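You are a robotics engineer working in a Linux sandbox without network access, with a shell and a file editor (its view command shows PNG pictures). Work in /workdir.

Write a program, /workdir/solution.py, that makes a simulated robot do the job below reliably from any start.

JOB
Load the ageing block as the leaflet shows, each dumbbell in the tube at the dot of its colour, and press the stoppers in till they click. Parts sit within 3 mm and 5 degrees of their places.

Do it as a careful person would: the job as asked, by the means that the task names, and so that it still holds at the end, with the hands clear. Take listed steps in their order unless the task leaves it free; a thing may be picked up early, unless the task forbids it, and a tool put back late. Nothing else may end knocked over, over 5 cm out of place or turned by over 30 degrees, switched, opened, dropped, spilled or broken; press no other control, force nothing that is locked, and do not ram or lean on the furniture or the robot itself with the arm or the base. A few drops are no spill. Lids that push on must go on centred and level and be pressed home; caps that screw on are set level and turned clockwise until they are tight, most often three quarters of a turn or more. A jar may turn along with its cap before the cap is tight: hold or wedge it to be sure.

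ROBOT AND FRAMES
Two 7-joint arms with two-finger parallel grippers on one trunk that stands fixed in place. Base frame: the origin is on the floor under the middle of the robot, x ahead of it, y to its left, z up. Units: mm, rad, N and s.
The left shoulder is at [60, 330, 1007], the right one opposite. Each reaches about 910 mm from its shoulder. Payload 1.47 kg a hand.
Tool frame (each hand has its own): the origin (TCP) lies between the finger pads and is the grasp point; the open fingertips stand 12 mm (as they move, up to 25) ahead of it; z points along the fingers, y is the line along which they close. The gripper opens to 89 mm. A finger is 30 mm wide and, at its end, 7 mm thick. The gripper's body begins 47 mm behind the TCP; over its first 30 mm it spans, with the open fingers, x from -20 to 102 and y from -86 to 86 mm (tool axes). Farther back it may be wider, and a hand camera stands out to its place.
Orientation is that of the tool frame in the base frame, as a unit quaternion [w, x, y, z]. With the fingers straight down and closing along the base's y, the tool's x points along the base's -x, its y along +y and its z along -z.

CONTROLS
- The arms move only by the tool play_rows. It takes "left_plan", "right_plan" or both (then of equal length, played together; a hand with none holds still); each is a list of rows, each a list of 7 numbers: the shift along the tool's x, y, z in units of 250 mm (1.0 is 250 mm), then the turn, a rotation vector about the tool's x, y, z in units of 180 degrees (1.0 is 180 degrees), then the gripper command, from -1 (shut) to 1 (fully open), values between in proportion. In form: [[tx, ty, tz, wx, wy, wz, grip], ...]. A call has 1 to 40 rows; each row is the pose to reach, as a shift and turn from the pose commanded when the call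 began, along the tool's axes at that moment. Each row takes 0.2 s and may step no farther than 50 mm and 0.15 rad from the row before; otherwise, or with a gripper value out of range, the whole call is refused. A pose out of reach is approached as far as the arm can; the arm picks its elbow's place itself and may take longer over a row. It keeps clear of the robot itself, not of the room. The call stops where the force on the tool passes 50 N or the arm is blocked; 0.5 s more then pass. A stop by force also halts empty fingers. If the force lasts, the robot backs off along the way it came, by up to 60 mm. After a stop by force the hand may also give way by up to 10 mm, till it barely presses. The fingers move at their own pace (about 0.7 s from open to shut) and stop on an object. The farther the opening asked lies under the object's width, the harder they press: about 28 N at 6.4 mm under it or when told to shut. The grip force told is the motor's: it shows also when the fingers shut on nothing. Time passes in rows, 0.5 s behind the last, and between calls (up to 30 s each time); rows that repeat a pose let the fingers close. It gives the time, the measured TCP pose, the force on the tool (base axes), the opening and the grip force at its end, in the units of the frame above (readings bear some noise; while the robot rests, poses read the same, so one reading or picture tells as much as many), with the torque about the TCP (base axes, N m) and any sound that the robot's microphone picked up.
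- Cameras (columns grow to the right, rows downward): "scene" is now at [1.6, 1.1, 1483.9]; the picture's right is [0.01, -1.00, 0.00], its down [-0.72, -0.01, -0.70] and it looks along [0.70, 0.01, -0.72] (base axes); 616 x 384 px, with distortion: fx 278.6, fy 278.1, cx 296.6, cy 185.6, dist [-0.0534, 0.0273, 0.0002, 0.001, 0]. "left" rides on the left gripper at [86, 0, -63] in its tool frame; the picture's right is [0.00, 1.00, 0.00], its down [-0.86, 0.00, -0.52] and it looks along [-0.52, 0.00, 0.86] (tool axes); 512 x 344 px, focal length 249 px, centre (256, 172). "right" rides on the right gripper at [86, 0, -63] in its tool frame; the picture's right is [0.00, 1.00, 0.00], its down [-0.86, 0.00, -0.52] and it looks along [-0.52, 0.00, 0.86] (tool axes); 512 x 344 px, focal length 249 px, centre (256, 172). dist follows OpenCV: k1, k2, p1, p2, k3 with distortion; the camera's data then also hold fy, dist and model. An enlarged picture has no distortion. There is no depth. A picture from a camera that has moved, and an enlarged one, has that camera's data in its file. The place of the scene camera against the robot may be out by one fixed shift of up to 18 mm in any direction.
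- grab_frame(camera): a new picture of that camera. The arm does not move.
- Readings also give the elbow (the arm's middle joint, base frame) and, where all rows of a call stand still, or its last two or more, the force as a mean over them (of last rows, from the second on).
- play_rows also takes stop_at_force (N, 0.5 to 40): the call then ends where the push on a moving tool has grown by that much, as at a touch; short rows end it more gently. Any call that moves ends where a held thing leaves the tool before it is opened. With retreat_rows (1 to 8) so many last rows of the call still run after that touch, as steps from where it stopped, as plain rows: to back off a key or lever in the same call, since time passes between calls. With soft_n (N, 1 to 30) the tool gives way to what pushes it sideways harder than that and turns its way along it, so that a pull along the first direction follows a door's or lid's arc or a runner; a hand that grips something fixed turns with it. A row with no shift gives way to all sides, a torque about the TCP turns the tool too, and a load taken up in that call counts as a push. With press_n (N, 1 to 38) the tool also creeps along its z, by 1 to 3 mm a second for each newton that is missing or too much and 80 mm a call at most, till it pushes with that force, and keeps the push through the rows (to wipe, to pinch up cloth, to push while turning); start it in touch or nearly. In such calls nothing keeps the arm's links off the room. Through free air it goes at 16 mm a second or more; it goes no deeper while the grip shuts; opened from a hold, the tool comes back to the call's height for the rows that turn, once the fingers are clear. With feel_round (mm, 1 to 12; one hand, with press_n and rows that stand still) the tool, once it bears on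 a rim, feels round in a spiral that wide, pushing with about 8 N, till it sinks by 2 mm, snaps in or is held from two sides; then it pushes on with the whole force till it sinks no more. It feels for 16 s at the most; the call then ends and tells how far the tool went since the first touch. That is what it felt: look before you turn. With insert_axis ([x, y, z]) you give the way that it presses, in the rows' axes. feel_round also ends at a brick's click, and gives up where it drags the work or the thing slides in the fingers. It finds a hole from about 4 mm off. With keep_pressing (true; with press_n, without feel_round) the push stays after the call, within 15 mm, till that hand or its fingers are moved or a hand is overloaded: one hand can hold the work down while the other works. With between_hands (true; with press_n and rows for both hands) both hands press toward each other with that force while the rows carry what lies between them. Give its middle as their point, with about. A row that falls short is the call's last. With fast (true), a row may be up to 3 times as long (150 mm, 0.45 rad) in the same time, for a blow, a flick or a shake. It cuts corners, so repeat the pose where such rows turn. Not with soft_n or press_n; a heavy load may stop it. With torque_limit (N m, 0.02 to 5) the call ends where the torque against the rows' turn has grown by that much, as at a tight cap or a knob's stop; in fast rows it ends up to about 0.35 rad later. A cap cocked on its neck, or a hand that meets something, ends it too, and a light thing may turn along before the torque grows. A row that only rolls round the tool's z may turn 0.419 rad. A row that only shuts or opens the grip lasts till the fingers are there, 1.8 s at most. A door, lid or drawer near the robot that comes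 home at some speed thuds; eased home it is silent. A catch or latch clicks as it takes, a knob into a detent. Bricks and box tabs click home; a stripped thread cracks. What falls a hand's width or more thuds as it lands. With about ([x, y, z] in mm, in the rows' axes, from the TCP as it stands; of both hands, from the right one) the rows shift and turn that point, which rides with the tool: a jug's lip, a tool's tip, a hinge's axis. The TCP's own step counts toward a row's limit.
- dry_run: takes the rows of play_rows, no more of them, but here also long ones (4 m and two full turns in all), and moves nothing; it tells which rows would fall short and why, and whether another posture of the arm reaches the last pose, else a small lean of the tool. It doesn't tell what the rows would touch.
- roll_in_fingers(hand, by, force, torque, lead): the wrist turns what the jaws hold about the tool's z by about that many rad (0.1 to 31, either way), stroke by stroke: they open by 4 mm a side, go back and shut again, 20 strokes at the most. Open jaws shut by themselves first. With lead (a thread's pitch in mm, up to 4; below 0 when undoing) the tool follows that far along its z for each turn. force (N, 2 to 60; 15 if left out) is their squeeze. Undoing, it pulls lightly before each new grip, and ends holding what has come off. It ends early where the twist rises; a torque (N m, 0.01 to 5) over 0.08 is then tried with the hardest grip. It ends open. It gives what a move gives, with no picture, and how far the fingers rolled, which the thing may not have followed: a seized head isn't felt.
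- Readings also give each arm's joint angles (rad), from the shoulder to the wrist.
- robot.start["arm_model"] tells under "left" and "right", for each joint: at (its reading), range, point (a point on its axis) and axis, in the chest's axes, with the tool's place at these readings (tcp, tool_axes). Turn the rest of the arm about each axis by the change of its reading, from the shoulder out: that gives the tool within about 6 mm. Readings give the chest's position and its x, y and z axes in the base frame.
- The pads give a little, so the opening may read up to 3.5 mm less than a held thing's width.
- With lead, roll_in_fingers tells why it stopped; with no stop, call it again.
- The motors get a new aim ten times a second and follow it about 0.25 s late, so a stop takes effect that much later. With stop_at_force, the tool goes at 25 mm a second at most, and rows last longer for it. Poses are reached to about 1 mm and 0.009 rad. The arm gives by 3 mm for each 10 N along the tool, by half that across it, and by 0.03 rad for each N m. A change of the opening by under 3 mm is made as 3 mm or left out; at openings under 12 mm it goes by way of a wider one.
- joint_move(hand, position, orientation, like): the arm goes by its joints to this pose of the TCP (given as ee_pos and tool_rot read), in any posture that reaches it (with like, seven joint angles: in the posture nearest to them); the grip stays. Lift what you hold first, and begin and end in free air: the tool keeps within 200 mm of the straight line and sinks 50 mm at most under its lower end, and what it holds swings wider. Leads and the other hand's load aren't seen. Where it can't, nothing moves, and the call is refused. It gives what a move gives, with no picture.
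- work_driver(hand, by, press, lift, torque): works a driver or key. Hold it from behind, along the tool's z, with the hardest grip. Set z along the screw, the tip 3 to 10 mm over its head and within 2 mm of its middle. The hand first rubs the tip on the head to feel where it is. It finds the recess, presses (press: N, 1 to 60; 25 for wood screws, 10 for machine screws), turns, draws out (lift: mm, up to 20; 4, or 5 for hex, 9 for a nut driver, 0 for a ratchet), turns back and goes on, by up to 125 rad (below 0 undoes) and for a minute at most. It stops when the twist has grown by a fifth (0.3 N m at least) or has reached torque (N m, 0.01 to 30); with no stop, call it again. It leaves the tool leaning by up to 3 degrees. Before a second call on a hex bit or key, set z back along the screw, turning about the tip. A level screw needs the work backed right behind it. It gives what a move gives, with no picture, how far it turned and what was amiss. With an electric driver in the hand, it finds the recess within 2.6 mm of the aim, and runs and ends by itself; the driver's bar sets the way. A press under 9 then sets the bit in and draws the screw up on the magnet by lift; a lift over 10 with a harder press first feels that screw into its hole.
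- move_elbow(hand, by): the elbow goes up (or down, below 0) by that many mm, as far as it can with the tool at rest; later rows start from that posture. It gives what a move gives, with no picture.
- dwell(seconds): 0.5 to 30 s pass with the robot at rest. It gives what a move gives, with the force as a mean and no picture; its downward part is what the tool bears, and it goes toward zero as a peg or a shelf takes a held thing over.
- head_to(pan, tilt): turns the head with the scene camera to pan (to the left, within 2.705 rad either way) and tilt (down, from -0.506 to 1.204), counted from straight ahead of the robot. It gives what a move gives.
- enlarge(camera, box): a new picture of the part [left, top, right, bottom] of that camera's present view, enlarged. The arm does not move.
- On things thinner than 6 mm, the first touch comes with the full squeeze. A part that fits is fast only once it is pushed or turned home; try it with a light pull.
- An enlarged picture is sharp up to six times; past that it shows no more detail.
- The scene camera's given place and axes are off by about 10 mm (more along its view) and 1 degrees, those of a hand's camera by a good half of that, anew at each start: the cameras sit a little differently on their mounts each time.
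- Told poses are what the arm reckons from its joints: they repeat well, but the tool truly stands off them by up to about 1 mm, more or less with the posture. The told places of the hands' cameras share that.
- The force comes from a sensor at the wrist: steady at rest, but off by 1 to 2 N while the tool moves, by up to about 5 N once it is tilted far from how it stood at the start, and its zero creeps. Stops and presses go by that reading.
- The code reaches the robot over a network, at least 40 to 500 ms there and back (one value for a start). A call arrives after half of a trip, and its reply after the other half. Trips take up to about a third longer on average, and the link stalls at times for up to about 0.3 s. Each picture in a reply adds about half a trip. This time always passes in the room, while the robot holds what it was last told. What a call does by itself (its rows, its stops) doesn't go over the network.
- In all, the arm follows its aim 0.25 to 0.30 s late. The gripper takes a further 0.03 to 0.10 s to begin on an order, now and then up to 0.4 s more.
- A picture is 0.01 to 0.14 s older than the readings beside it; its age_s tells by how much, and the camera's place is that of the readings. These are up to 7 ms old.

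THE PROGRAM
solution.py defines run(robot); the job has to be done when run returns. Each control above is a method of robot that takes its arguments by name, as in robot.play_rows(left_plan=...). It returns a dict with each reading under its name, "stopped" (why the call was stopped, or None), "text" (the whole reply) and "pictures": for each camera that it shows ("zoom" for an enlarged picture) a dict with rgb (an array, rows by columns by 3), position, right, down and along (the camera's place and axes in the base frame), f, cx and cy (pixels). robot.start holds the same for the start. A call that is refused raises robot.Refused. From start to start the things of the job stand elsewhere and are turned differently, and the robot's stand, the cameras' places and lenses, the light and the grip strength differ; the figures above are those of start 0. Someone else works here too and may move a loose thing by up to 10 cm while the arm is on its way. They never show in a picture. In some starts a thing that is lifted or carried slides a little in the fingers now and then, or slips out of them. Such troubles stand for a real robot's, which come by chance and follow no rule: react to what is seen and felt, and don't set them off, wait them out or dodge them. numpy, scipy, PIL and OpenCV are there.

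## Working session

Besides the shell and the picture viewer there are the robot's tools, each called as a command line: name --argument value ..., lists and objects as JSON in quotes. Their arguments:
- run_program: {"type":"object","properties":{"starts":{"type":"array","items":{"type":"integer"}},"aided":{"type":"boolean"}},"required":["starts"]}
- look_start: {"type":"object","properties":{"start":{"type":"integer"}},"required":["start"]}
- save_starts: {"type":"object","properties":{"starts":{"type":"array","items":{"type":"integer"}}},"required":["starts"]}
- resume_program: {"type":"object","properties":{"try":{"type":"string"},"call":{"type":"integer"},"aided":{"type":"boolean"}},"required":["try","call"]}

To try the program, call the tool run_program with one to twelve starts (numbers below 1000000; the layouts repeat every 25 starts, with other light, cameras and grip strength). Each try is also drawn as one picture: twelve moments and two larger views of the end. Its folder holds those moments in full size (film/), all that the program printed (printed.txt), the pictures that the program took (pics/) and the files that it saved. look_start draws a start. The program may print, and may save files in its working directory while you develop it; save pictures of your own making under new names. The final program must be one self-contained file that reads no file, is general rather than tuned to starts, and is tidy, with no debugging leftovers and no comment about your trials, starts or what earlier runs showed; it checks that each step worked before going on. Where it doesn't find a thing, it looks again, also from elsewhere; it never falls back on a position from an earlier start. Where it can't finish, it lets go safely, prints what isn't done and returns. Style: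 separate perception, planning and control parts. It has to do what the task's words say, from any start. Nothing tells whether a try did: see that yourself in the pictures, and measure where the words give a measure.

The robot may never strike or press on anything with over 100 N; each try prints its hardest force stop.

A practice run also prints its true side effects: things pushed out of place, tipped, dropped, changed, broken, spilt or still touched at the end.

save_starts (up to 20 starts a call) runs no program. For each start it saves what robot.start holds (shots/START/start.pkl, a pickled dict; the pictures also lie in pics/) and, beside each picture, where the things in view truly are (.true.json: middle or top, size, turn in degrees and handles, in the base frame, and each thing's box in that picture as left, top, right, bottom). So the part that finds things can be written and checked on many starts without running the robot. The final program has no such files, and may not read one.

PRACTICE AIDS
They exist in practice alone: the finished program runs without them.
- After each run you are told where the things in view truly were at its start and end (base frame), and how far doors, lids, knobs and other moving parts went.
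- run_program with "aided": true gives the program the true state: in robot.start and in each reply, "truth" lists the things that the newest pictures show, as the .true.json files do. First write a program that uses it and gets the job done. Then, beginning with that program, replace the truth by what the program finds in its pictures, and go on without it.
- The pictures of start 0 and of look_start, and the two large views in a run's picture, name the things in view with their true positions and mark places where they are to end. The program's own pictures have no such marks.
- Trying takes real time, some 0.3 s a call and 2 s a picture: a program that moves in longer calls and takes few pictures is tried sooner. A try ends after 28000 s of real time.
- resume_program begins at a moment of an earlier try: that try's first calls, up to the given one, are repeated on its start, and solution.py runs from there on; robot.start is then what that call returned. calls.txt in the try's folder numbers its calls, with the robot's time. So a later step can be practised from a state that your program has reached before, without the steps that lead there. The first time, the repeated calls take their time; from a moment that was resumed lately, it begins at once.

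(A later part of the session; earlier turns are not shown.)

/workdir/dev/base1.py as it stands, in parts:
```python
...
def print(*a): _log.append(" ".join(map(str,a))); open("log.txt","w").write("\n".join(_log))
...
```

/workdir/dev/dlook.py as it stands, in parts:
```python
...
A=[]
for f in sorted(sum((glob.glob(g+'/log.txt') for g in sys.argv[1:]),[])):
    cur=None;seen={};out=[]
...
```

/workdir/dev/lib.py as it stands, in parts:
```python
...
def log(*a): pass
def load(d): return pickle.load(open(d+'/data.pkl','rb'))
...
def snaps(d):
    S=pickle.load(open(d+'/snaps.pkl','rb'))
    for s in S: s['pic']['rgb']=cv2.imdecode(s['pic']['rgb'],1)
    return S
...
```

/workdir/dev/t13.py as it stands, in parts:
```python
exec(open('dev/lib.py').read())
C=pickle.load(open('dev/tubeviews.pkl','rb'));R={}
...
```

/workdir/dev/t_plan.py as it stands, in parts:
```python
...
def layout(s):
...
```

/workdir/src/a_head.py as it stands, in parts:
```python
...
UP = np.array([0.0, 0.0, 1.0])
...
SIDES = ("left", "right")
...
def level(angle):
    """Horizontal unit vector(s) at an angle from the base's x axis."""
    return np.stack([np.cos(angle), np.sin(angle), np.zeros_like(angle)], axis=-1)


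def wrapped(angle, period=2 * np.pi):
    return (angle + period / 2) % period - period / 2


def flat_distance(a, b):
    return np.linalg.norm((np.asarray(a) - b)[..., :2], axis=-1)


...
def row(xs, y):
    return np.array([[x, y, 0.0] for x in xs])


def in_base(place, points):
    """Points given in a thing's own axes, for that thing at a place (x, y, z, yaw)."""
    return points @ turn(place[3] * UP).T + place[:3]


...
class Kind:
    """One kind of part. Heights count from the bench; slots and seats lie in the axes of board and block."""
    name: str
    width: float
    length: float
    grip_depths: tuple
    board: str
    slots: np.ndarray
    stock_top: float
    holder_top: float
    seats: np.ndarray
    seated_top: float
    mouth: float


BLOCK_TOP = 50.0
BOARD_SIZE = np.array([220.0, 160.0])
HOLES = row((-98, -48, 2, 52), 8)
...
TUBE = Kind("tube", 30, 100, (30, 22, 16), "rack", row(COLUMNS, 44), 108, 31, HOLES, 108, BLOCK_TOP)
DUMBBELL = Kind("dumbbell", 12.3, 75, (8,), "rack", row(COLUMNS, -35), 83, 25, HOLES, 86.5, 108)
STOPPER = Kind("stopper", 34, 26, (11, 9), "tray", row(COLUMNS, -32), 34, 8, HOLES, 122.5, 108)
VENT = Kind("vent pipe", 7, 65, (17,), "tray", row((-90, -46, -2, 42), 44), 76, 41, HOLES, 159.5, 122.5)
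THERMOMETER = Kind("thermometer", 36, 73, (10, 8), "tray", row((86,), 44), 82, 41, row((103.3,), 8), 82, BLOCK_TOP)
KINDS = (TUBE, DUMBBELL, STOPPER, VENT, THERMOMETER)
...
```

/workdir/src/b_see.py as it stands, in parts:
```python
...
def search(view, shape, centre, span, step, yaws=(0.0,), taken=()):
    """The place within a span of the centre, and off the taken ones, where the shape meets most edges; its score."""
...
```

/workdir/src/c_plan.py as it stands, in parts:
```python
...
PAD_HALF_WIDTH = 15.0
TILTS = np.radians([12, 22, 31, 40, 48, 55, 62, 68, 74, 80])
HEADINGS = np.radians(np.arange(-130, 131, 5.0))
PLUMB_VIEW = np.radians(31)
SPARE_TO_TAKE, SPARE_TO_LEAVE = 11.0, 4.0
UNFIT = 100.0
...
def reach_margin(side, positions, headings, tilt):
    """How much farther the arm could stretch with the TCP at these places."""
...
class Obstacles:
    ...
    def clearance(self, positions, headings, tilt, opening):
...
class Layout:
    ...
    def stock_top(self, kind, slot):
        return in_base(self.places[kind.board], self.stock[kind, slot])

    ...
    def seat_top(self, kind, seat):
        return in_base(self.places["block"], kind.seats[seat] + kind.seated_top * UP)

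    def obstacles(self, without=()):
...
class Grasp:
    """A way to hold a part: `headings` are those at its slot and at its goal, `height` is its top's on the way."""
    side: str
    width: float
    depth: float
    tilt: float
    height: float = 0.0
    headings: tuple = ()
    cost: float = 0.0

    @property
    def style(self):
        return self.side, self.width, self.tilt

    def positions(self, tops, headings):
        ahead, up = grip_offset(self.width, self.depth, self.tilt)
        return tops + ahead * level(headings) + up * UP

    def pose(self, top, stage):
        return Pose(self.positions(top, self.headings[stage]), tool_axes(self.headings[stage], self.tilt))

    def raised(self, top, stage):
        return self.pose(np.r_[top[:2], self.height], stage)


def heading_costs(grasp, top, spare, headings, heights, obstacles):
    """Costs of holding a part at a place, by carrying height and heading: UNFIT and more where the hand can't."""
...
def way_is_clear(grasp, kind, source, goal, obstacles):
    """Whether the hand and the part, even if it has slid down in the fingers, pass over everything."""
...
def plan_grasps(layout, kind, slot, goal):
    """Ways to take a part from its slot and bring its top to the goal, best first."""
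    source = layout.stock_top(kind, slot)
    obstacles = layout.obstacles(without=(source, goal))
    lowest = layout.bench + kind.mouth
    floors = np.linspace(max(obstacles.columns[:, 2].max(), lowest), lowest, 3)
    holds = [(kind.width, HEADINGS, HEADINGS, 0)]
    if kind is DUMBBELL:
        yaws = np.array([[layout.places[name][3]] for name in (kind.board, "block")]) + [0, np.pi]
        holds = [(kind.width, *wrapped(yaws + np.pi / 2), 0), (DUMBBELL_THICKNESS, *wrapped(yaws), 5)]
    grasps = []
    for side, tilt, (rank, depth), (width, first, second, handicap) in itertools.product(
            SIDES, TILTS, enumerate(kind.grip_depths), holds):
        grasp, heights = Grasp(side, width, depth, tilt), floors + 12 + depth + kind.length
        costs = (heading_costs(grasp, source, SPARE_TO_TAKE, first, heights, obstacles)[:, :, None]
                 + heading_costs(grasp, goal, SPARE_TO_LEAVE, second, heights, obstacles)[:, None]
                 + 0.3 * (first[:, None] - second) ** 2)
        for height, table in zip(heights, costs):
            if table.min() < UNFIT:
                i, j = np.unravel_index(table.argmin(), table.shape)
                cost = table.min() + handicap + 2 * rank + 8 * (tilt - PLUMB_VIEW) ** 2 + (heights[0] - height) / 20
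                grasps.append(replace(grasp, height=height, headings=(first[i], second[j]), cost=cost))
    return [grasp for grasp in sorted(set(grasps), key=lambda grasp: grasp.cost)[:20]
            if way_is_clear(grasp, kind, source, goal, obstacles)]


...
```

```bash
cd /workdir && sed -E 's/.*\) //' runs/016_start9/log.txt | awk '{printf "%s/%s/%s/%s  ", $3,$5,$6,$8}'; echo; python3 - <<'E'
exec(open('dev/lib.py').read())
import re
# per dumbbell drop: side, style, foot correction, held pose at insert and offset seen from above afterwards
for d in sorted(glob.glob('runs/03[34]*')):
    L=open(d+'/log.txt').read().split('\n');cur=None
    for l in L:
        m=re.match(r'\s*[\d.]+ dumbbell \d (\w+) t(\d+) h(\S+)>(\S+) c\S+ w(\S+)',l)
        if m: cur=dict(g=m.groups())
        if cur is None: continue
        m=re.search(r'locate dumbbell \[(.*?)\]',l)
        if m: cur['loc']=np.array(m[1].split(),float)
        m=re.search(r'foot \[(.*?)\] (\S+) (\S+) (\S+)',l)
        if m: cur['foot']=np.array(m[1].split(),float);cur['ok']=float(m[2])>25 and float(m[3])>.8 and float(m[4])>.7
        m=re.search(r'held insert \[(.*?)\] (\d+)',l)
        if m: cur['held']=np.array(m[1].split(),float);cur['t']=m[2]
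        m=re.search(r'looked \d \(array\(\[(.*?)\]\), array\(\[(.*?)\]\)\) TRUE (.*)',l)
        if m:
            top,foot=(np.array(m[i].replace(',',' ').split(),float) for i in (1,2))
            h=np.radians(float(cur['g'][3]));F=cur['g'][4]=='3.0'
            ax=np.array([level(h+np.pi/2),level(h)] if not F else [level(h),level(h+np.pi/2)])
            print(d[5:],*cur['g'],'foot',ax@cur['foot'] if 'foot' in cur else '-',cur.get('ok',''),'held',ax@cur['held'] if 'held' in cur else '-',cur.get('t'),'after',ax@foot,'L' if (top-foot).any() else '')
            cur=None
E
```

```text
0/-12.0/-1.4/19  0/13.0/-0.6/19  1/-12.2/0.0/20  0/-0.6/-0.8/0  0/0.0/0.0/0  1/0.0/0.0/0  1/-0.6/-0.8/0  0/0.0/0.0/0  1/0.0/0.0/0  1/0.0/0.0/0  0/-1.4/-0.2/0  0/0.0/0.0/0  1/0.8/-0.6/0  1/0.0/0.0/0  1/-1.4/-0.2/2  0/-12.2/0.0/18  1/0.0/0.0/0  1/-11.9/2.2/19  0/0.0/0.0/0  1/-0.8/0.6/0  1/-0.8/0.6/0  0/-12.2/0.0/17  0/0.0/0.0/0  1/0.0/0.0/0  0/0.0/0.0/0  1/12.8/0.8/20  1/-0.6/-0.8/0  0/0.0/0.0/0  0/-0.2/1.4/0  0/-13.0/0.6/20  0/0.0/0.0/0  0/-12.2/0.0/19  0/0.6/0.8/0  0/-0.0/-12.2/18  1/-0.2/-10.8/17  0/-13.0/0.6/19  20/0.0/0.0/20  0/0.0/0.0/0  1/-0.0/-12.2/18  0/0.0/0.0/0  0/0.6/0.8/0  1/-13.0/0.6/20  0/0.6/0.8/0  0/0.0/0.0/0  0/-0.0/-12.2/18  
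033_start75 left 31 85 -18 3.0 foot -  held [ 0.28 -0.6 ] 0 after [0. 0.] L
033_start75 left 31 -5 72 12.3 foot [ 0.28 -1.6 ] True held [-0.15 -1.11] 0 after [0. 0.] L
033_start75 left 31 -5 72 12.3 foot [ 0.57 -0.22] True held [-0.13  0.88] 1 after [0. 0.] L
033_start75 left 31 -5 72 12.3 foot [ 0.5 -1.7] True held [-0.56 -1.08] 0 after [0. 0.] L
033_start76 left 31 89 -19 3.0 foot -  held [-0.35  0.03] 1 after [-0.03  1.  ] L
033_start76 left 31 89 -19 3.0 foot -  held [ 0.45 -0.44] 1 after [0. 0.] L
033_start76 left 31 -1 71 12.3 foot [0.48 0.64] True held [-0.47  0.8 ] 1 after [0. 0.] L
033_start76 left 31 -0 71 12.3 foot [ 1.73 -0.15] True held [ 0.19 -0.07] 0 after [0.03 1.  ] L
033_start78 left 31 -95 -22 3.0 foot -  held [0.08 0.28] 0 after [0. 0.] L
033_start78 left 31 85 -22 3.0 foot -  held [ 0.18 -0.22] 0 after [-0.04  1.  ] L
033_start78 right 68 -5 68 12.3 foot [-0.8  -0.53] True held [ 0.2  -0.64] 1 after [-0.01  1.  ] L
033_start78 left 31 -5 -112 12.3 foot [ 0.31 -0.96] True held [-0.06 -0.95] 0 after [0. 0.] L
033_start79 left 40 71 -58 3.0 foot -  held [1.07 0.88] 1 after [0. 0.] L
033_start79 left 48 -19 32 12.3 foot [ 1.24 -4.58] False held [0.39 1.41] 1 after [0. 0.] L
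033_start79 left 31 -19 32 12.3 foot [ 1.37 -0.3 ] True held [0.54 1.4 ] 0 after [0.01 1.  ] L
033_start79 left 31 -19 32 12.3 foot [ 1.06 -2.39] True held [0.06 0.28] 1 after [0.01 1.  ] L
033_start81 left 40 4 -70 12.3 foot [-0.14  0.78] False held [0.56 0.65] 0 after [-0.  1.] L
033_start81 left 31 4 -70 12.3 foot [-0.26  0.89] True held [0.67 0.78] 1 after [0. 0.] L
033_start81 left 31 4 -70 12.3 foot [-1.28  0.95] True held [0.01 0.85] 0 after [0. 0.] L
033_start81 left 31 4 -70 12.3 foot [ 0.26 -0.  ] True held [ 1.08 -0.03] 1 after [ 0. -1.] L
033_start86 left 40 0 -71 12.3 foot [ 2.67 -0.1 ] False held [-0.24  0.03] 0 after [0. 0.] L
033_start86 left 31 0 -71 12.3 foot [ 0.47 -0.5 ] True held [-0.44 -0.57] 0 after [-0.02 -1.  ] L
033_start86 left 31 0 -71 12.3 foot [ 0.38 -2.06] True held [-0.46 -1.74] 1 after [0. 0.] L
033_start86 left 31 1 -71 12.3 foot [ 1.63 -1.2 ] True held [ 0.67 -0.72] 0 after [0. 0.] L
034_start100 left 31 85 -18 3.0 foot -  held [0.16 0.09] 0 after [ 2.55 -0.85] 
034_start100 left 31 -5 72 12.3 foot [-0.64 -1.59] True held [-0.03 -0.73] 0 after [0.49 0.3 ] L
034_start100 left 31 -5 72 12.3 foot [ 0.32 -1.61] True held [ 0.39 -1.07] 1 after [-0.1   0.22] 
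034_start100 left 31 -5 72 12.3 foot [ 0.44 -1.31] True held [ 0.29 -0.73] 1 after [-1.23  0.93] 
034_start101 left 31 -90 -19 3.0 foot -  held [-0.75 -0.96] 0 after [0.02 0.03] 
034_start101 left 31 90 -19 3.0 foot -  held [0.06 0.7 ] 1 after [0.67 0.19] 
034_start101 left 31 -1 71 12.3 foot [-0.57 -1.28] True held [-0.3 -1.8] 0 after [0.35 0.09] 
034_start101 left 31 -0 71 12.3 foot [ 4.05 -0.33] False held [-0.17 -0.79] 0 after [-1.2   0.37] L
034_start102 left 31 -84 -28 3.0 foot -  held [-1.92  0.35] 1 after [-1.52 -0.61] 
034_start102 right 48 6 62 12.3 foot [ 1.49 -1.84] False held [0.19 0.43] 1 after [ 0.54 -1.11] 
034_start102 left 31 7 62 12.3 foot [0.04 0.06] True held [0.43 1.02] 0 after [0.64 0.39] 
034_start102 left 31 6 62 12.3 foot [ 2.97 -1.49] True held [ 0.57 -0.42] 1 after [-2.08  0.29] 
034_start103 left 31 -95 -22 3.0 foot -  held [-0.37  0.32] 0 after [ 1.03 -0.71] L
034_start103 left 31 85 -22 3.0 foot -  held [-0.44  0.5 ] 0 after [0.37 0.59] L
034_start103 right 68 -5 68 12.3 foot [-2.08 -0.72] True held [-0.72 -1.17] 1 after [1.64 3.59] 
034_start103 left 31 -5 -112 12.3 foot [ 1.02 -1.62] True held [-0.15 -0.91] 0 after [-1.48  0.65] 
034_start104 left 40 72 -58 3.0 foot -  held [ 1.25 -1.48] 0 after [1.16 0.99] L
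034_start104 left 48 -18 32 12.3 foot [-3.42 -0.68] False held [-0.96 -1.19] 0 after [-0.12  0.1 ] L
034_start104 left 31 -18 32 12.3 foot [-4.02 -0.52] False held [-0.48 -1.12] 0 after [-0.14  0.1 ] 
034_start104 left 31 -18 32 12.3 foot [ 0.26 -0.74] False held [-0.59 -1.31] 1 after [1.1  1.25] 
034_start105 left 31 5 5 12.3 foot [0.08 2.61] True held [-0.17  1.89] 0 after [-0.28  0.6 ] L
034_start105 left 31 5 5 12.3 foot [0.11 0.19] True held [ 0.13 -0.39] 0 after [1.78 0.17] 
034_start105 left 31 5 5 12.3 foot [0.3  0.01] True held [ 0.25 -0.58] 1 after [-0.76  2.41] 
034_start105 left 31 5 5 12.3 foot [-0.58 -0.36] True held [ 0.01 -1.3 ] 0 after [0.79 0.94] L
034_start106 left 40 4 -70 12.3 foot [ 0.07 -0.76] False held [-0.71 -0.88] 1 after [ 0.63 -0.78] L
034_start106 left 31 4 -70 12.3 foot [0.36 0.26] True held [-0.39 -0.68] 0 after [ 0.32 -1.14] 
034_start106 left 31 4 -70 12.3 foot [ 0.57 -1.15] True held [-0.19 -1.24] 0 after [0.89 0.62] L
034_start106 left 31 4 -70 12.3 foot [ 0.96 -1.01] True held [ 0.07 -1.36] 0 after [-1.51  0.77] 
034_start107 left 31 12 -15 12.3 foot [-1.25 -0.07] True held [-1.13  0.82] 1 after [0.96 1.4 ] 
034_start107 left 31 11 -15 12.3 foot [-0.25 -0.46] True held [-0.24  0.27] 1 after [0.09 0.65] L
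034_start107 left 31 11 -15 12.3 foot [ 0.15 -0.7 ] True held [-0.41  0.01] 1 after [-0.01  1.81] L
034_start107 left 31 11 -15 12.3 foot [-0.22  0.01] True held [0.17 0.26] 1 after [0.49 0.11] L
034_start108 left 40 12 36 12.3 foot [-0.37 -0.28] False held [-0.4  -1.27] 1 after [0.24 1.71] 
034_start108 left 31 12 36 12.3 foot [-1.58 -0.19] True held [-0.45 -0.57] 1 after [1.31 0.15] 
034_start108 left 31 12 36 12.3 foot [0.3  0.65] True held [0.26 0.32] 0 after [0.06 0.18] 
034_start108 left 31 12 36 12.3 foot [-0.63 -0.12] True held [-0.84  0.13] 0 after [1.53 0.19] 
034_start109 left 31 19 -0 12.3 foot [-0.34 -0.38] True held [-1.1  0.6] 1 after [0.53 0.97] 
034_start109 left 31 19 -0 12.3 foot [ 0.29 -0.48] True held [-0.5  0.7] 1 after [ 0.51 -0.25] L
034_start109 left 31 19 -0 12.3 foot [-2.11 -0.25] True held [-0.1  1.4] 0 after [3.11 1.  ] L
034_start109 left 31 19 -0 12.3 foot [-1.87  0.  ] True held [-0.4  0.9] 0 after [2.42 0.01] 
034_start110 left 31 4 9 12.3 foot [-0.28 -0.71] True held [0.   0.61] 1 after [-1.26  1.13] L
034_start110 left 31 4 9 12.3 foot [-0.66 -0.48] True held [0.38 0.16] 0 after [-0.79  0.11] L
034_start110 left 31 4 9 12.3 foot [-0.38 -0.42] True held [0.42 0.57] 0 after [0.56 0.26] L
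034_start110 left 31 4 9 12.3 foot [ 0.59 -0.35] True held [1.6  0.15] 1 after [0.27 0.43] 
034_start111 left 40 0 -71 12.3 foot [1.2  0.69] False held [0.46 0.48] 1 after [2.86 0.89] 
034_start111 left 31 0 -71 12.3 foot [ 2.18 -0.09] True held [ 0.77 -0.69] 1 after [-0.2   1.77] 
034_start111 left 31 0 -71 12.3 foot [1.22 0.55] True held [ 0.48 -0.15] 0 after [0.06 0.92] 
034_start111 left 31 1 -71 12.3 foot [0.8  0.07] True held [ 0.04 -0.73] 0 after [-0.79  0.33] 
```

```bash
cd /workdir && cat > dev/dbias.py <<'E'
# usage: dbias.py GLOB... -> true offsets (wide, ahead) of upright dumbbells, in the dropping hand's axes
exec(open('dev/lib.py').read())
import re
rows=[]
for d in sorted(sum((glob.glob(g) for g in sys.argv[1:]),[])):
    S=pickle.load(open(d+'/snaps.pkl','rb'))
    B=[t for s in S for t in s['truth'] if t['name']=='ageing block'][0]
    est=np.median([s['places']['block'] for s in S if 'block' in s['places']],0)
    yaw=np.radians(B['yaw']);yaw+=np.clip(wrapped(est[3]-yaw),-.0087,.0087)
    c=np.array(B['centre'][:2]);c=c+np.clip(est[:2]-c,-.5,.5)
    seats=in_base(np.r_[c,830,yaw],HOLES);cur=None
    def at(name,k,t0,t1):
        o=[t for s in S if t0<=s['clock']<=t1 for t in s['truth'] if t['name']==name and flat_distance(t['centre'],seats[k])<12 and t['centre'][2]<900]
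        return o
    for l in open(d+'/log.txt'):
        m=re.match(r'\s*[\d.]+ dumbbell \d (\w+) t(\d+) h(\S+)>(\S+) c\S+ w(\S+)',l)
        if m: cur=dict(g=m.groups())
        if cur is None: continue
        m=re.search(r'foot \[(.*?)\] (\S+) (\S+) (\S+)',l)
        if m: cur['foot']=np.array(m[1].split(),float);cur['ok']=float(m[2])>25 and float(m[3])>.8 and float(m[4])>.7
        m=re.search(r'([\d.]+) +looked (\d) \(array\(\[(.*?)\]\), array\(\[(.*?)\]\)\)',l)
        if m:
            k=int(m[2]);t=float(m[1]);h=np.radians(float(cur['g'][3]));F=cur['g'][4]=='3.0'
            ax=np.array([level(h+np.pi/2),level(h)])
            o=at('small dumbbell',k,t-1,1e9);up=[x for x in o if x['tilt']==0];tb=at('ageing tube',k,0,1e9)
            if up:
                first,last=(ax@(x['centre']-seats[k]) for x in (up[0],up[-1]))
                rows.append([F,cur.get('ok',0),o[0]['tilt']>3,*(ax@cur.get('foot',np.zeros(3))),*first,*last,*(ax@(np.array(up[-1]['centre'])-tb[-1]['centre'])),*(ax@(tb[0]['centre']-seats[k])),*(ax@(tb[-1]['centre']-seats[k]))])
            cur=None
R=np.array(rows,float)
for name,sel in (('face',R[:,0]==1),('edge unseen',(R[:,0]==0)&(R[:,1]==0)),('edge seen',R[:,1]==1),('seen, stayed up',(R[:,1]==1)&(R[:,2]==0)),('seen, toppled',(R[:,1]==1)&(R[:,2]==1)),('all',R[:,0]<2)):
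    r=R[sel];print(name,len(r),'toppled',r[:,2].sum())
    for n,i in (('foot',3),('first',5),('last',7),('vs tube',9),('tube0',11),('tube1',13)): print('    ',n,r[:,i:i+2].mean(0),r[:,i:i+2].std(0),'max %.1f'%np.hypot(*r[:,i:i+2].T).max(),end='')
    print()
r=R[R[:,1]==1]
for i in (0,1): print('slope',np.polyfit(r[:,3+i],r[:,5+i],1))
E
python3 dev/dbias.py "runs/034*"
```

```text
face 7 toppled 3.0
     foot [0. 0.] [0. 0.] max 0.0     first [-0.13  0.38] [0.61 1.2 ] max 2.6     last [-0.16  0.19] [0.66 1.21] max 1.9     vs tube [-0.17  0.6 ] [0.98 1.22] max 2.0     tube0 [ 0.01 -0.33] [0.71 0.4 ] max 1.6     tube1 [ 0.01 -0.41] [0.61 0.64] max 1.5
edge unseen 8 toppled 3.0
     foot [-0.09 -0.56] [2.45 0.65] max 4.1     first [ 0.2  -0.32] [1.21 0.72] max 3.0     last [ 0.19 -0.29] [0.99 0.51] max 2.0     vs tube [ 0.53 -0.26] [1.12 0.51] max 2.2     tube0 [-0.33 -0.14] [0.66 0.58] max 1.3     tube1 [-0.34 -0.04] [0.5  0.43] max 1.3
edge seen 33 toppled 11.0
     foot [-0.02 -0.38] [1.07 0.81] max 3.3     first [0.4  0.51] [1.14 0.93] max 2.9     last [0.42 0.51] [1.3  0.94] max 3.5     vs tube [0.32 0.45] [1.2  0.96] max 3.2     tube0 [ 0.09 -0.02] [0.72 0.53] max 1.5     tube1 [0.11 0.06] [0.62 0.57] max 1.5
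seen, stayed up 22 toppled 0.0
     foot [ 0.12 -0.46] [1.2  0.72] max 3.3     first [0.36 0.58] [1.22 0.97] max 2.7     last [0.42 0.62] [1.32 0.95] max 2.7     vs tube [0.23 0.65] [1.25 0.96] max 3.0     tube0 [ 0.22 -0.06] [0.76 0.52] max 1.5     tube1 [ 0.19 -0.03] [0.66 0.59] max 1.5
seen, toppled 11 toppled 11.0
     foot [-0.31 -0.22] [0.67 0.94] max 2.6     first [0.46 0.37] [0.95 0.82] max 2.9     last [0.44 0.29] [1.26 0.86] max 3.5     vs tube [0.49 0.06] [1.07 0.83] max 3.2     tube0 [-0.19  0.07] [0.52 0.55] max 1.4     tube1 [-0.05  0.24] [0.48 0.48] max 1.4
all 48 toppled 17.0
     foot [-0.03 -0.35] [1.34 0.74] max 4.1     first [0.29 0.35] [1.1  0.99] max 3.0     last [0.3  0.33] [1.2  0.97] max 3.5     vs tube [0.28 0.36] [1.18 0.99] max 3.2     tube0 [ 0.01 -0.09] [0.72 0.54] max 1.6     tube1 [ 0.02 -0.03] [0.62 0.58] max 1.5
slope [-0.76  0.38]
slope [-0.31  0.39]
```

```bash
cd /workdir && grep -l "before its turn" runs/*/printed.txt; cat dev/t_plan.py; for f in runs/034*/log.txt; do grep -E "^ *[0-9.]+ thermometer [0-9]" $f | cut -c1-70 | sed "s|^|${f:9:8} |"; done
```

```text
exec(open('dev/lib.py').read())
L=pickle.load(open('/workdir/dev/layouts.pkl','rb'))
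def layout(s):
    if s<12:
        by=L[s];b=by['ageing block'][0];B=np.array([*b['centre'][:2],830.]);yaw=np.radians(b['yaw'])
        T=np.array([t['centre'] for t in by['ageing tube']]).mean(0);ty=np.radians(by['ageing tube'][0]['yaw'])
        V=np.array([t['centre'] for t in by['vent pipe']]).mean(0);vy=np.radians(by['vent pipe'][0]['yaw']);V=V+24*level(vy)
    else:
        r=np.random.default_rng(s);B=np.array([r.uniform(600,690),r.uniform(-70,170),830.]);yaw=r.uniform(-np.pi,np.pi)
        T=np.array([r.uniform(640,745),B[1]+r.uniform(250,325),0]);ty=np.radians(r.uniform(-115,-65))
        V=np.array([r.uniform(650,750),B[1]-r.uniform(250,320),0]);vy=np.radians(r.uniform(-115,-65))
    f=lambda c,a:np.r_[(c-44*level(a+np.pi/2))[:2],830,a]
    return Layout({'block':np.r_[B,yaw],'rack':f(T,ty),'tray':f(V,vy)})
for s in eval(sys.argv[1]):
    l=layout(s);out=[];t0=time.time()
    for k in KINDS:
        sh=SHOULDERS['left' if k.board=='rack' else 'right']
        for j in sorted(range(len(k.seats)),key=lambda j:-flat_distance(l.seat_top(k,j),sh)):
            best=None;goal=l.seat_top(k,j)
            if k is DUMBBELL: goal[2]=948
            for i in ([i for kk,i in l.stock if kk is k] if k is not DUMBBELL else [[2,0,3,1][j]]):
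                g=plan_grasps(l,k,i,goal)
                if g and (best is None or g[0].cost<best[0].cost-.5): best=(g[0],i)
                if best and best[0].cost<5: break
            if best is None: out.append(k.name[:2]+':NONE');continue
            g,i=best;del l.stock[k,i];l.loaded.add((k,j))
            if g.cost>12 or k is THERMOMETER or k is DUMBBELL: out.append(f"{k.name[:2]}{j}:{g.side[0]}{np.degrees(g.tilt):.0f}c{g.cost:.0f}h{g.height:.0f}{'F' if g.width==3 else ''}")
    print(s,l.places['block'][[0,1]],'%.0f'%np.degrees(l.places['block'][3]),'leaf %.0f'%l.leaflet_foot()[0],[t['centre'][0] for t in L[s].get('leaflet',[])] if s<12 else '',*out,'%.0fs'%(time.time()-t0))
start100 1537.7 thermometer 0 right t80 h25>80 c14 w36 z1085
start101 1370.0 thermometer 0 right t40 h10>10 c1 w36 z1085
start102 1297.7 thermometer 0 right t68 h20>85 c5 w36 z1084
start103 1653.4 thermometer 0 right t31 h5>0 c0 w36 z1084
start104 1758.7 thermometer 0 right t55 h10>80 c3 w36 z1085
start105 1465.1 thermometer 0 right t40 h15>65 c1 w36 z1085
start106 1586.4 thermometer 0 right t31 h5>25 c0 w36 z1084
start107 1746.7 thermometer 0 right t31 h15>55 c0 w36 z1085
start108 1223.9 thermometer 0 left t48 h-40>-20 c1 w36 z1085
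start109 1620.0 thermometer 0 right t40 h20>60 c1 w36 z1085
start110 1727.9 thermometer 0 right t40 h15>70 c1 w36 z1085
start111 1290.2 thermometer 0 right t31 h10>35 c0 w36 z1084
```

```bash
cd /workdir && python3 - <<'E'
import pickle
L=pickle.load(open('dev/layouts.pkl','rb'))
for s in range(12):
    b=L[s]['ageing block'][0];print(s,b['centre'][:2],b['yaw'],end=' | ')
E
(timeout 560 python3 dev/t_plan.py "range(100,160)" > /tmp/p1.txt &  timeout 560 python3 dev/t_plan.py "range(160,220)" > /tmp/p2.txt; wait); cat /tmp/p1.txt /tmp/p2.txt | wc -l; grep -h NONE /tmp/p1.txt /tmp/p2.txt | cut -c1-220
```

```text
0 [656.0, 165.0] -18.0 | 1 [658.0, 159.0] 161.0 | 2 [600.0, 51.0] -28.0 | 3 [661.0, 46.0] 158.0 | 4 [664.0, -54.0] -58.0 | 5 [677.0, 44.0] -85.0 | 6 [650.0, 25.0] -160.0 | 7 [627.0, 96.0] -105.0 | 8 [668.0, 140.0] 126.0 | 9 [644.0, 140.0] -90.0 | 10 [653.0, -4.0] -81.0 | 11 [666.0, 151.0] -161.0 | 120
107 [658.37  44.65] 1 leaf 792  du3:l48c3h1033 du2:l31c2h1033 du1:l31c2h1033 du0:l31c2h1033 th:NONE 9s
117 [678.75 -32.11] 37 leaf 807  du3:l31c0h1033 du2:l31c0h1033 du1:l31c0h1033 du0:l31c0h1033 th:NONE 8s
131 [658.18  74.28] 12 leaf 796  du3:l31c2h1033 du2:l31c2h1033 du1:l31c2h1033 du0:l31c2h1033 th:NONE 9s
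134 [687.16  51.02] 16 leaf 825  du3:l40c2h1033 du2:l31c2h1033 du1:l31c1h1033 du0:l31c1h1033 th:NONE 8s
143 [637.2  164.43] 2 leaf 771  du3:l31c3h1033 du2:l31c3h1033 du1:l31c3h1033 du0:l31c3h1033 th:NONE 9s
163 [672.6  -63.45] 24 leaf 809  du3:l40c1h1033 du2:l31c1h1033 du1:l31c1h1033 du0:l31c1h1033 th:NONE 8s
177 [643.74   5.24] 33 leaf 776  du3:l31c1h1033 du2:l31c0h1033 du1:l31c1h1033 du0:l31c0h1033 th:NONE 8s
187 [622.88  14.02] 2 leaf 763  du3:l31c2h1033 du2:l31c2h1033 du1:l31c2h1033 du0:l31c2h1033 th:NONE 9s
201 [689.17  58.79] -4 leaf 824  du3:l31c8h1033F du2:l48c3h1033 du1:l31c2h1033 du0:l31c2h1033 th:NONE 8s
```

```bash
cd /workdir && cat > dev/t_th2.py <<'E'
exec(open('dev/t_plan.py').read().split('for s in eval')[0])
r=np.random.default_rng(1)
for s in eval(sys.argv[1]):
    l=layout(s);l.places['block'][3]=np.radians(r.uniform(-25,45))
    for k in KINDS[:4]:
        for j in range(4): del l.stock[k,j];l.loaded.add((k,j))
    out=[]
    for drop in (0,14,28):
        g=plan_grasps(l,THERMOMETER,0,l.seat_top(THERMOMETER,0)+drop*UP)
        out.append('%s t%.0f h%.0f d%d c%.0f (%d)'%(g[0].side[0],np.degrees(g[0].tilt),np.degrees(g[0].headings[1]),g[0].depth,g[0].cost,len(g)) if g else 'NONE')
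    if out[0]=='NONE' or out[2]=='NONE' or int(out[0].split()[4][1:])>12: print(s,l.places['block'][:2].round(),'%.0f'%np.degrees(l.places['block'][3]),*out,sep=' | ')
E
python3 dev/t_th2.py "range(100,200)"
```

```text
100 | [675.  73.] | 11 | NONE | NONE | NONE
101 | [685.  16.] | 42 | NONE | NONE | NONE
103 | [628. -16.] | 41 | NONE | NONE | r t31 h40 d8 c7 (2)
104 | [675.  96.] | -3 | NONE | NONE | NONE
105 | [657. 168.] | 5 | NONE | NONE | l t80 h-85 d10 c25 (7)
106 | [688. -60.] | 33 | NONE | NONE | NONE
107 | [658.  45.] | 4 | NONE | NONE | r t31 h20 d8 c32 (9)
108 | [677.  82.] | 13 | l t80 h-85 d10 c22 (4) | l t80 h-85 d10 c22 (4) | l t80 h-85 d10 c20 (6)
111 | [614. -29.] | 13 | r t12 h40 d10 c22 (2) | r t22 h25 d10 c5 (8) | r t22 h25 d10 c5 (14)
112 | [610. 133.] | -2 | l t80 h-95 d10 c21 (16) | l t80 h-95 d10 c21 (16) | l t80 h-95 d10 c18 (16)
113 | [606. -34.] | 30 | NONE | r t22 h30 d10 c9 (2) | r t31 h30 d8 c6 (4)
114 | [666. -36.] | -4 | NONE | r t22 h15 d10 c15 (2) | r t31 h0 d8 c12 (20)
115 | [663.  75.] | 7 | l t80 h-85 d10 c23 (8) | l t80 h-85 d10 c23 (8) | l t80 h-90 d10 c20 (11)
117 | [679. -32.] | 3 | NONE | NONE | r t31 h5 d8 c13 (3)
118 | [684. 155.] | -11 | NONE | NONE | NONE
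119 | [686. 106.] | -7 | NONE | NONE | NONE
120 | [677. -56.] | 28 | NONE | NONE | r t31 h25 d8 c19 (2)
121 | [657.   1.] | -5 | NONE | r t22 h15 d10 c19 (2) | r t31 h0 d8 c13 (20)
122 | [674. -28.] | 9 | NONE | NONE | r t31 h10 d8 c13 (4)
123 | [661. -57.] | 44 | NONE | NONE | r t31 h40 d8 c10 (2)
125 | [677.  48.] | 26 | NONE | NONE | NONE
129 | [635. -14.] | 43 | NONE | NONE | r t31 h40 d8 c9 (2)
130 | [641. -51.] | 11 | NONE | r t22 h25 d10 c6 (4) | r t22 h25 d10 c6 (8)
132 | [613. 123.] | 19 | l t74 h-90 d10 c15 (13) | l t74 h-90 d10 c15 (13) | l t74 h-90 d10 c15 (14)
133 | [688.  53.] | 29 | NONE | NONE | NONE
134 | [687.  51.] | 18 | NONE | NONE | NONE
135 | [649.  -3.] | 39 | NONE | NONE | r t31 h35 d8 c18 (2)
137 | [677.  -4.] | 12 | NONE | NONE | NONE
138 | [652. 119.] | 7 | l t80 h-85 d10 c21 (8) | l t80 h-90 d10 c18 (8) | l t80 h-90 d10 c16 (13)
142 | [602. -44.] | 17 | r t12 h45 d10 c13 (2) | r t22 h20 d10 c3 (8) | r t22 h20 d10 c3 (12)
143 | [637. 164.] | -7 | r t80 h85 d10 c30 (6) | r t80 h85 d10 c30 (6) | l t31 h-5 d8 c18 (14)
144 | [671. -56.] | 34 | NONE | NONE | r t31 h30 d8 c15 (2)
145 | [654.  -6.] | 11 | NONE | r t22 h25 d10 c21 (2) | r t31 h15 d8 c12 (6)
146 | [672.  21.] | 11 | l t80 h-85 d10 c20 (4) | l t80 h-85 d10 c20 (4) | l t80 h-85 d10 c17 (6)
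149 | [607.  -7.] | 32 | NONE | NONE | r t31 h30 d8 c6 (2)
151 | [644.  16.] | 30 | NONE | NONE | NONE
153 | [684.  61.] | 31 | NONE | NONE | NONE
154 | [653.  88.] | -12 | r t80 h85 d10 c16 (14) | r t80 h85 d10 c16 (14) | r t80 h85 d10 c13 (19)
156 | [612. -69.] | 35 | NONE | r t22 h25 d10 c4 (2) | r t22 h25 d10 c4 (4)
159 | [673.  68.] | 8 | NONE | NONE | NONE
160 | [650.  72.] | -6 | r t74 h90 d10 c34 (4) | r t74 h90 d10 c34 (4) | r t80 h90 d10 c22 (16)
162 | [606. -14.] | 20 | NONE | r t22 h30 d10 c6 (6) | r t22 h30 d10 c6 (10)
163 | [673. -63.] | 25 | NONE | NONE | r t31 h25 d8 c15 (2)
165 | [642.  69.] | -5 | NONE | NONE | r t80 h90 d10 c19 (20)
166 | [664. -29.] | -10 | r t80 h85 d10 c18 (10) | r t22 h10 d10 c14 (12) | r t31 h-10 d8 c12 (20)
167 | [610.  86.] | 20 | l t74 h-90 d10 c18 (12) | l t74 h-90 d10 c18 (12) | r t31 h20 d8 c14 (15)
168 | [624. -61.] | 31 | NONE | r t22 h25 d10 c11 (2) | r t31 h30 d8 c6 (4)
169 | [643. 113.] | 42 | l t74 h-65 d10 c16 (6) | l t74 h-65 d10 c16 (6) | l t74 h-65 d10 c16 (6)
170 | [671. 160.] | -14 | r t80 h80 d10 c28 (6) | r t80 h80 d10 c28 (6) | l t31 h-15 d8 c13 (15)
171 | [609. 112.] | 9 | l t74 h-90 d10 c17 (12) | l t74 h-90 d10 c17 (13) | l t80 h-90 d10 c9 (12)
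173 | [606.  51.] | 5 | NONE | r t22 h25 d10 c11 (2) | r t31 h10 d8 c10 (12)
174 | [683. 130.] | 16 | NONE | NONE | NONE
176 | [682. -34.] | 22 | NONE | NONE | NONE
177 | [644.   5.] | 39 | NONE | NONE | r t31 h35 d8 c17 (2)
178 | [668. -59.] | 33 | NONE | NONE | r t31 h30 d8 c13 (2)
180 | [652.  90.] | 21 | l t74 h-85 d10 c17 (6) | l t74 h-85 d10 c17 (6) | l t74 h-85 d10 c16 (6)
181 | [671.  71.] | -8 | r t80 h85 d10 c31 (6) | r t80 h85 d10 c30 (6) | r t80 h85 d10 c27 (12)
182 | [615.   6.] | 29 | NONE | NONE | r t31 h30 d8 c8 (2)
183 | [686. 147.] | -10 | NONE | NONE | NONE
188 | [609. 103.] | 1 | NONE | l t80 h-90 d10 c24 (6) | l t74 h-95 d10 c18 (16)
189 | [644. -36.] | -3 | NONE | r t22 h15 d10 c7 (4) | r t22 h25 d10 c7 (19)
190 | [648. -50.] | 23 | NONE | NONE | r t31 h25 d8 c8 (2)
191 | [688. 120.] | -12 | r t80 h80 d10 c36 (6) | r t80 h80 d10 c35 (6) | r t80 h80 d10 c31 (10)
192 | [659.  75.] | 3 | NONE | NONE | l t80 h-90 d10 c25 (8)
194 | [678. 138.] | -7 | NONE | NONE | NONE
198 | [672. 127.] | 2 | NONE | NONE | l t80 h-90 d10 c38 (2)
```

```bash
cd /workdir && cat > dev/t_th3.py <<'E'
exec(open('dev/t_plan.py').read().split('for s in eval')[0])
r=np.random.default_rng(1);yaws={s:np.radians(r.uniform(-25,45)) for s in range(100,200)}
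H=np.radians(np.arange(-130,131,2.5))
for s in (100,101,104,106,118,119,125,133,134,137,151,153,159,174,176,183,194):
    l=layout(s);l.places['block'][3]=yaws[s]
    for k in KINDS[:4]:
        for j in range(4): del l.stock[k,j];l.loaded.add((k,j))
    src=l.stock_top(THERMOMETER,0);out=[]
    for drop in (28,36):
        goal=l.seat_top(THERMOMETER,0)+drop*UP;ob=l.obstacles(without=(src,goal))
        for side in SIDES:
            best=(-99,)
            for t in np.radians(np.arange(10,91,3)):
                g=Grasp(side,36,8,t);P=g.positions(goal,H)
                reach=np.minimum(reach_margin(side,P,H,t),reach_margin(side,g.positions(np.r_[goal[:2],830+50+12+8+73],H),H,t)+5)
                room=ob.clearance(P,H,t,40);q=np.minimum((reach-5)/3,room-1);i=q.argmax()
                sr=reach_margin(side,g.positions(src,H),H,t).max()
                if q[i]>best[0]: best=(q[i],'%s t%.0f h%.0f re%.0f ro%.0f src%.0f'%(side[0],np.degrees(t),np.degrees(H[i]),reach[i],room[i],sr))
            out.append(best[1])
    print(s,goal[:2].round(),'%.0f'%np.degrees(yaws[s]),*out,sep=' | ')
E
python3 dev/t_th3.py
```

```text
100 | [775. 100.] | 11 | l t22 h-7 re31 ro10 src-150 | r t34 h18 re0 ro-0 src160 | l t25 h5 re38 ro11 src-137 | r t34 h30 re4 ro2 src160
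101 | [757.  91.] | 42 | l t88 h-85 re49 ro16 src-50 | r t31 h38 re11 ro3 src120 | l t88 h-85 re49 ro16 src-50 | r t31 h30 re12 ro5 src120
104 | [779.  98.] | -3 | l t22 h-18 re28 ro10 src-105 | r t85 h85 re6 ro1 src246 | l t25 h-10 re41 ro11 src-92 | r t85 h85 re6 ro2 src246
106 | [771.   3.] | 33 | l t88 h-82 re43 ro12 src-32 | r t28 h32 re26 ro6 src202 | l t88 h-82 re43 ro12 src-32 | r t28 h28 re27 ro9 src202
118 | [787. 144.] | -11 | l t22 h-15 re33 ro12 src-74 | r t88 h78 re11 ro2 src266 | l t25 h-18 re47 ro11 src-61 | r t88 h78 re12 ro2 src266
119 | [790. 102.] | -7 | l t25 h-18 re33 ro8 src-51 | r t88 h80 re13 ro1 src266 | l t25 h-18 re33 ro11 src-51 | r t88 h80 re14 ro1 src266
125 | [766. 101.] | 26 | l t88 h-85 re39 ro10 src-17 | r t34 h25 re11 ro-0 src187 | l t25 h15 re37 ro11 src-133 | r t34 h28 re11 ro3 src187
133 | [774. 111.] | 29 | l t88 h-82 re42 ro11 src-30 | r t34 h32 re-0 ro-0 src165 | l t88 h-82 re43 ro11 src-30 | r t37 h30 re12 ro0 src176
134 | [783.  90.] | 18 | l t25 h5 re27 ro8 src-111 | r t34 h22 re1 ro-0 src199 | l t25 h0 re30 ro9 src-111 | r t37 h18 re11 ro0 src211
137 | [777.  25.] | 12 | l t28 h5 re19 ro6 src-101 | r t28 h28 re12 ro4 src201 | l t28 h0 re23 ro8 src-101 | r t31 h12 re22 ro6 src214
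151 | [730.  75.] | 30 | l t88 h-88 re65 ro13 src3 | r t28 h30 re29 ro6 src228 | l t22 h18 re45 ro13 src-126 | r t28 h30 re29 ro9 src228
153 | [768. 121.] | 31 | l t88 h-82 re47 ro11 src6 | r t34 h32 re-1 ro-0 src183 | l t88 h-82 re48 ro11 src6 | r t37 h30 re11 ro0 src194
159 | [774.  91.] | 8 | l t22 h-12 re30 ro10 src-138 | r t34 h12 re3 ro-0 src178 | l t25 h2 re37 ro11 src-125 | r t34 h28 re10 ro2 src178
174 | [780. 166.] | 16 | l t22 h10 re37 ro11 src-132 | r t49 h7 re-3 ro-3 src177 | l t22 h2 re41 ro13 src-132 | r t43 h32 re-2 ro-1 src160
176 | [774.  12.] | 22 | l t88 h-85 re29 ro9 src-38 | r t28 h25 re20 ro6 src165 | l t88 h-85 re30 ro10 src-38 | r t28 h25 re20 ro9 src165
183 | [789. 136.] | -10 | l t22 h-15 re29 ro12 src-63 | r t88 h78 re12 ro1 src249 | l t25 h-15 re43 ro11 src-50 | r t88 h78 re13 ro2 src249
194 | [781. 134.] | -7 | l t22 h-15 re36 ro11 src-54 | r t88 h80 re11 ro1 src261 | l t25 h-12 re49 ro11 src-41 | r t88 h80 re12 ro1 src261
```

```bash
cd /workdir && rm -rf src_old2 && cp -r src src_old2 && python3 - <<'E'
import re
def sub(f,a,b):
    s=open(f).read();assert s.count(a)==1,(f,a,s.count(a));open(f,'w').write(s.replace(a,b))
A,B,C,D,E=('src/%s.py'%n for n in ('a_head','b_see','c_plan','d_ctrl','e_job'))
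sub(A,'''    """One kind of part. Heights count from the bench; slots and seats lie in the axes of board and block."""''',
'''    """One kind of part. Heights count from the bench; slots and seats lie in the axes of board and block.

    `mouth` is the height of the opening that takes the part; `falls` are the heights over its seat at which
    it may be let go, where the fingers can't follow it all the way.
    """''')
sub(A,'''    mouth: float

''','''    mouth: float
    falls: tuple = (0,)

''')
sub(A,'83, 25, HOLES, 86.5, 108)','83, 25, HOLES, 86.5, 108, (31.5,))')
sub(A,'''THERMOMETER = Kind("thermometer", 36, 73, (10, 8), "tray", row((86,), 44), 82, 41, row((103.3,), 8), 82, BLOCK_TOP)''',
'''THERMOMETER = Kind("thermometer", 36, 73, (10, 8), "tray", row((86,), 44), 82, 41, row((103.3,), 8), 82, BLOCK_TOP,
                   (0, 16, 33))''')
sub(C,'TILTS = np.radians([12, 22, 31, 40, 48, 55, 62, 68, 74, 80])','TILTS = np.radians([12, 22, 25, 28, 31, 34, 37, 40, 48, 55, 62, 68, 74, 80, 86])')
sub(C,'''    tilt: float
    height: float = 0.0''','''    tilt: float
    fall: float
    height: float = 0.0''')
sub(C,'return self.side, self.width, self.tilt','return self.side, self.width, round(self.tilt / 0.15)')
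sub(C,'''    """Ways to take a part from its slot and bring its top to the goal, best first."""''','''    """Ways to take a part from its slot so that its top ends at the goal, best first."""''')
sub(C,'''    for side, tilt, (rank, depth), (width, first, second, handicap) in itertools.product(
            SIDES, TILTS, enumerate(kind.grip_depths), holds):
        grasp, heights = Grasp(side, width, depth, tilt), floors + 12 + depth + kind.length
        costs = (heading_costs(grasp, source, SPARE_TO_TAKE, first, heights, obstacles)[:, :, None]
                 + heading_costs(grasp, goal, SPARE_TO_LEAVE, second, heights, obstacles)[:, None]
                 + 0.3 * (first[:, None] - second) ** 2)
        for height, table in zip(heights, costs):
            if table.min() < UNFIT:
                i, j = np.unravel_index(table.argmin(), table.shape)
                cost = table.min() + handicap + 2 * rank + 8 * (tilt - PLUMB_VIEW) ** 2 + (heights[0] - height) / 20
                grasps.append(replace(grasp, height=height, headings=(first[i], second[j]), cost=cost))
    return [grasp for grasp in sorted(set(grasps), key=lambda grasp: grasp.cost)[:20]
            if way_is_clear(grasp, kind, source, goal, obstacles)]
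''','''    for side, tilt, fall, (rank, depth), (width, first, second, handicap) in itertools.product(
            SIDES, TILTS, kind.falls, enumerate(kind.grip_depths), holds):
        grasp, heights = Grasp(side, width, depth, tilt, fall), floors + 12 + depth + kind.length
        costs = (heading_costs(grasp, source, SPARE_TO_TAKE, first, heights, obstacles)[:, :, None]
                 + heading_costs(grasp, goal + fall * UP, SPARE_TO_LEAVE, second, heights, obstacles)[:, None]
                 + 0.3 * (first[:, None] - second) ** 2)
        handicap += 2 * rank + fall / 4 + 8 * (tilt - PLUMB_VIEW) ** 2
        for height, table in zip(heights, costs):
            if table.min() < UNFIT:
                i, j = np.unravel_index(table.argmin(), table.shape)
                cost = table.min() + handicap + (heights[0] - height) / 20
                grasps.append(replace(grasp, height=height, headings=(first[i], second[j]), cost=cost))
    ranked = sorted(set(grasps), key=lambda grasp: grasp.cost)
    return list(itertools.islice((grasp for grasp in ranked if way_is_clear(grasp, kind, source, goal, obstacles)), 30))
''')
E
cat > dev/t_th2.py <<'E'
exec(open('dev/t_plan.py').read().split('for s in eval')[0])
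r=np.random.default_rng(1);n=0
for s in eval(sys.argv[1]):
    l=layout(s);l.places['block'][3]=np.radians(r.uniform(-25,45))
    for k in KINDS[:4]:
        for j in range(4): del l.stock[k,j];l.loaded.add((k,j))
    g=plan_grasps(l,THERMOMETER,0,l.seat_top(THERMOMETER,0))
    out='%s t%.0f h%.0f d%d f%d z%.0f c%.0f (%d)'%(g[0].side[0],np.degrees(g[0].tilt),np.degrees(g[0].headings[1]),g[0].depth,g[0].fall,g[0].height,g[0].cost,len(g)) if g else 'NONE'
    if not g or g[0].cost>25: print(s,l.places['block'][:2].round(),'%.0f'%np.degrees(l.places['block'][3]),out,sep=' | ')
E
time python3 dev/t_th2.py "range(100,200)"
```

```text
100 | [675.  73.] | 11 | NONE
101 | [685.  16.] | 42 | NONE
104 | [675.  96.] | -3 | r t86 h85 d10 f33 z1084 c45 (6)
105 | [657. 168.] | 5 | l t86 h-85 d10 f16 z1084 c25 (14)
106 | [688. -60.] | 33 | r t34 h25 d8 f33 z1082 c29 (2)
107 | [658.  45.] | 4 | r t31 h20 d8 f33 z1028 c30 (16)
118 | [684. 155.] | -11 | NONE
119 | [686. 106.] | -7 | r t86 h80 d8 f33 z1082 c45 (3)
125 | [677.  48.] | 26 | NONE
133 | [688.  53.] | 29 | NONE
134 | [687.  51.] | 18 | NONE
137 | [677.  -4.] | 12 | NONE
151 | [644.  16.] | 30 | r t34 h30 d10 f33 z1084 c27 (2)
153 | [684.  61.] | 31 | l t86 h-70 d10 f16 z1084 c28 (4)
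159 | [673.  68.] | 8 | NONE
174 | [683. 130.] | 16 | NONE
176 | [682. -34.] | 22 | r t34 h25 d8 f33 z1082 c33 (2)
181 | [671.  71.] | -8 | r t86 h85 d10 f16 z1084 c25 (30)
183 | [686. 147.] | -10 | NONE
191 | [688. 120.] | -12 | r t86 h80 d10 f16 z1084 c29 (30)
192 | [659.  75.] | 3 | l t86 h-85 d10 f16 z1084 c28 (14)
194 | [678. 138.] | -7 | r t86 h80 d8 f33 z1082 c46 (3)
198 | [672. 127.] | 2 | l t34 h0 d10 f33 z975 c37 (5)
real	3m21.957s
user	3m15.671s
sys	0m3.983s
```

```bash
cd /workdir && cat > dev/t_th4.py <<'E'
exec(open('dev/t_plan.py').read().split('for s in eval')[0])
r=np.random.default_rng(1);yaws={s:np.radians(r.uniform(-25,45)) for s in range(100,200)}
clear=way_is_clear
for s in (100,101,118,125,133,134,137,159,174,183):
    l=layout(s);l.places['block'][3]=yaws[s]
    for k in KINDS[:4]:
        for j in range(4): del l.stock[k,j];l.loaded.add((k,j))
    way_is_clear=lambda *a:True
    goal=l.seat_top(THERMOMETER,0);src=l.stock_top(THERMOMETER,0);ob=l.obstacles(without=(src,goal));out=[]
    for g in plan_grasps(l,THERMOMETER,0,goal)[:3]:
        tops=np.linspace(np.r_[src[:2],g.height],np.r_[goal[:2],g.height],40);H=np.linspace(*g.headings,40)
        w=ob.columns[ob.columns[:,2]>g.height-73-g.depth-8]
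        out.append('%s t%.0f h%.0f z%.0f part %.0f hand %.0f'%(g.side[0],np.degrees(g.tilt),np.degrees(g.headings[1]),g.height,min([flat_distance(tops,c[:3]).min()-c[3]-18 for c in w]+[99]),ob.clearance(g.positions(tops,H),H,g.tilt,36).min()))
    print(s,*out,sep=' | ')
E
python3 dev/t_th4.py
```

```text
100
101 | r t31 h35 z975 part 5 hand 5 | r t31 h30 z973 part 5 hand 6 | r t34 h30 z973 part 5 hand 5
118
125 | r t34 h30 z973 part 9 hand 6 | r t34 h25 z975 part 9 hand 7
133
134
137 | r t31 h20 z975 part 11 hand 9 | r t31 h25 z973 part 11 hand 8 | r t28 h25 z975 part 11 hand 9
159 | r t34 h20 z973 part 15 hand 8
174
183
```

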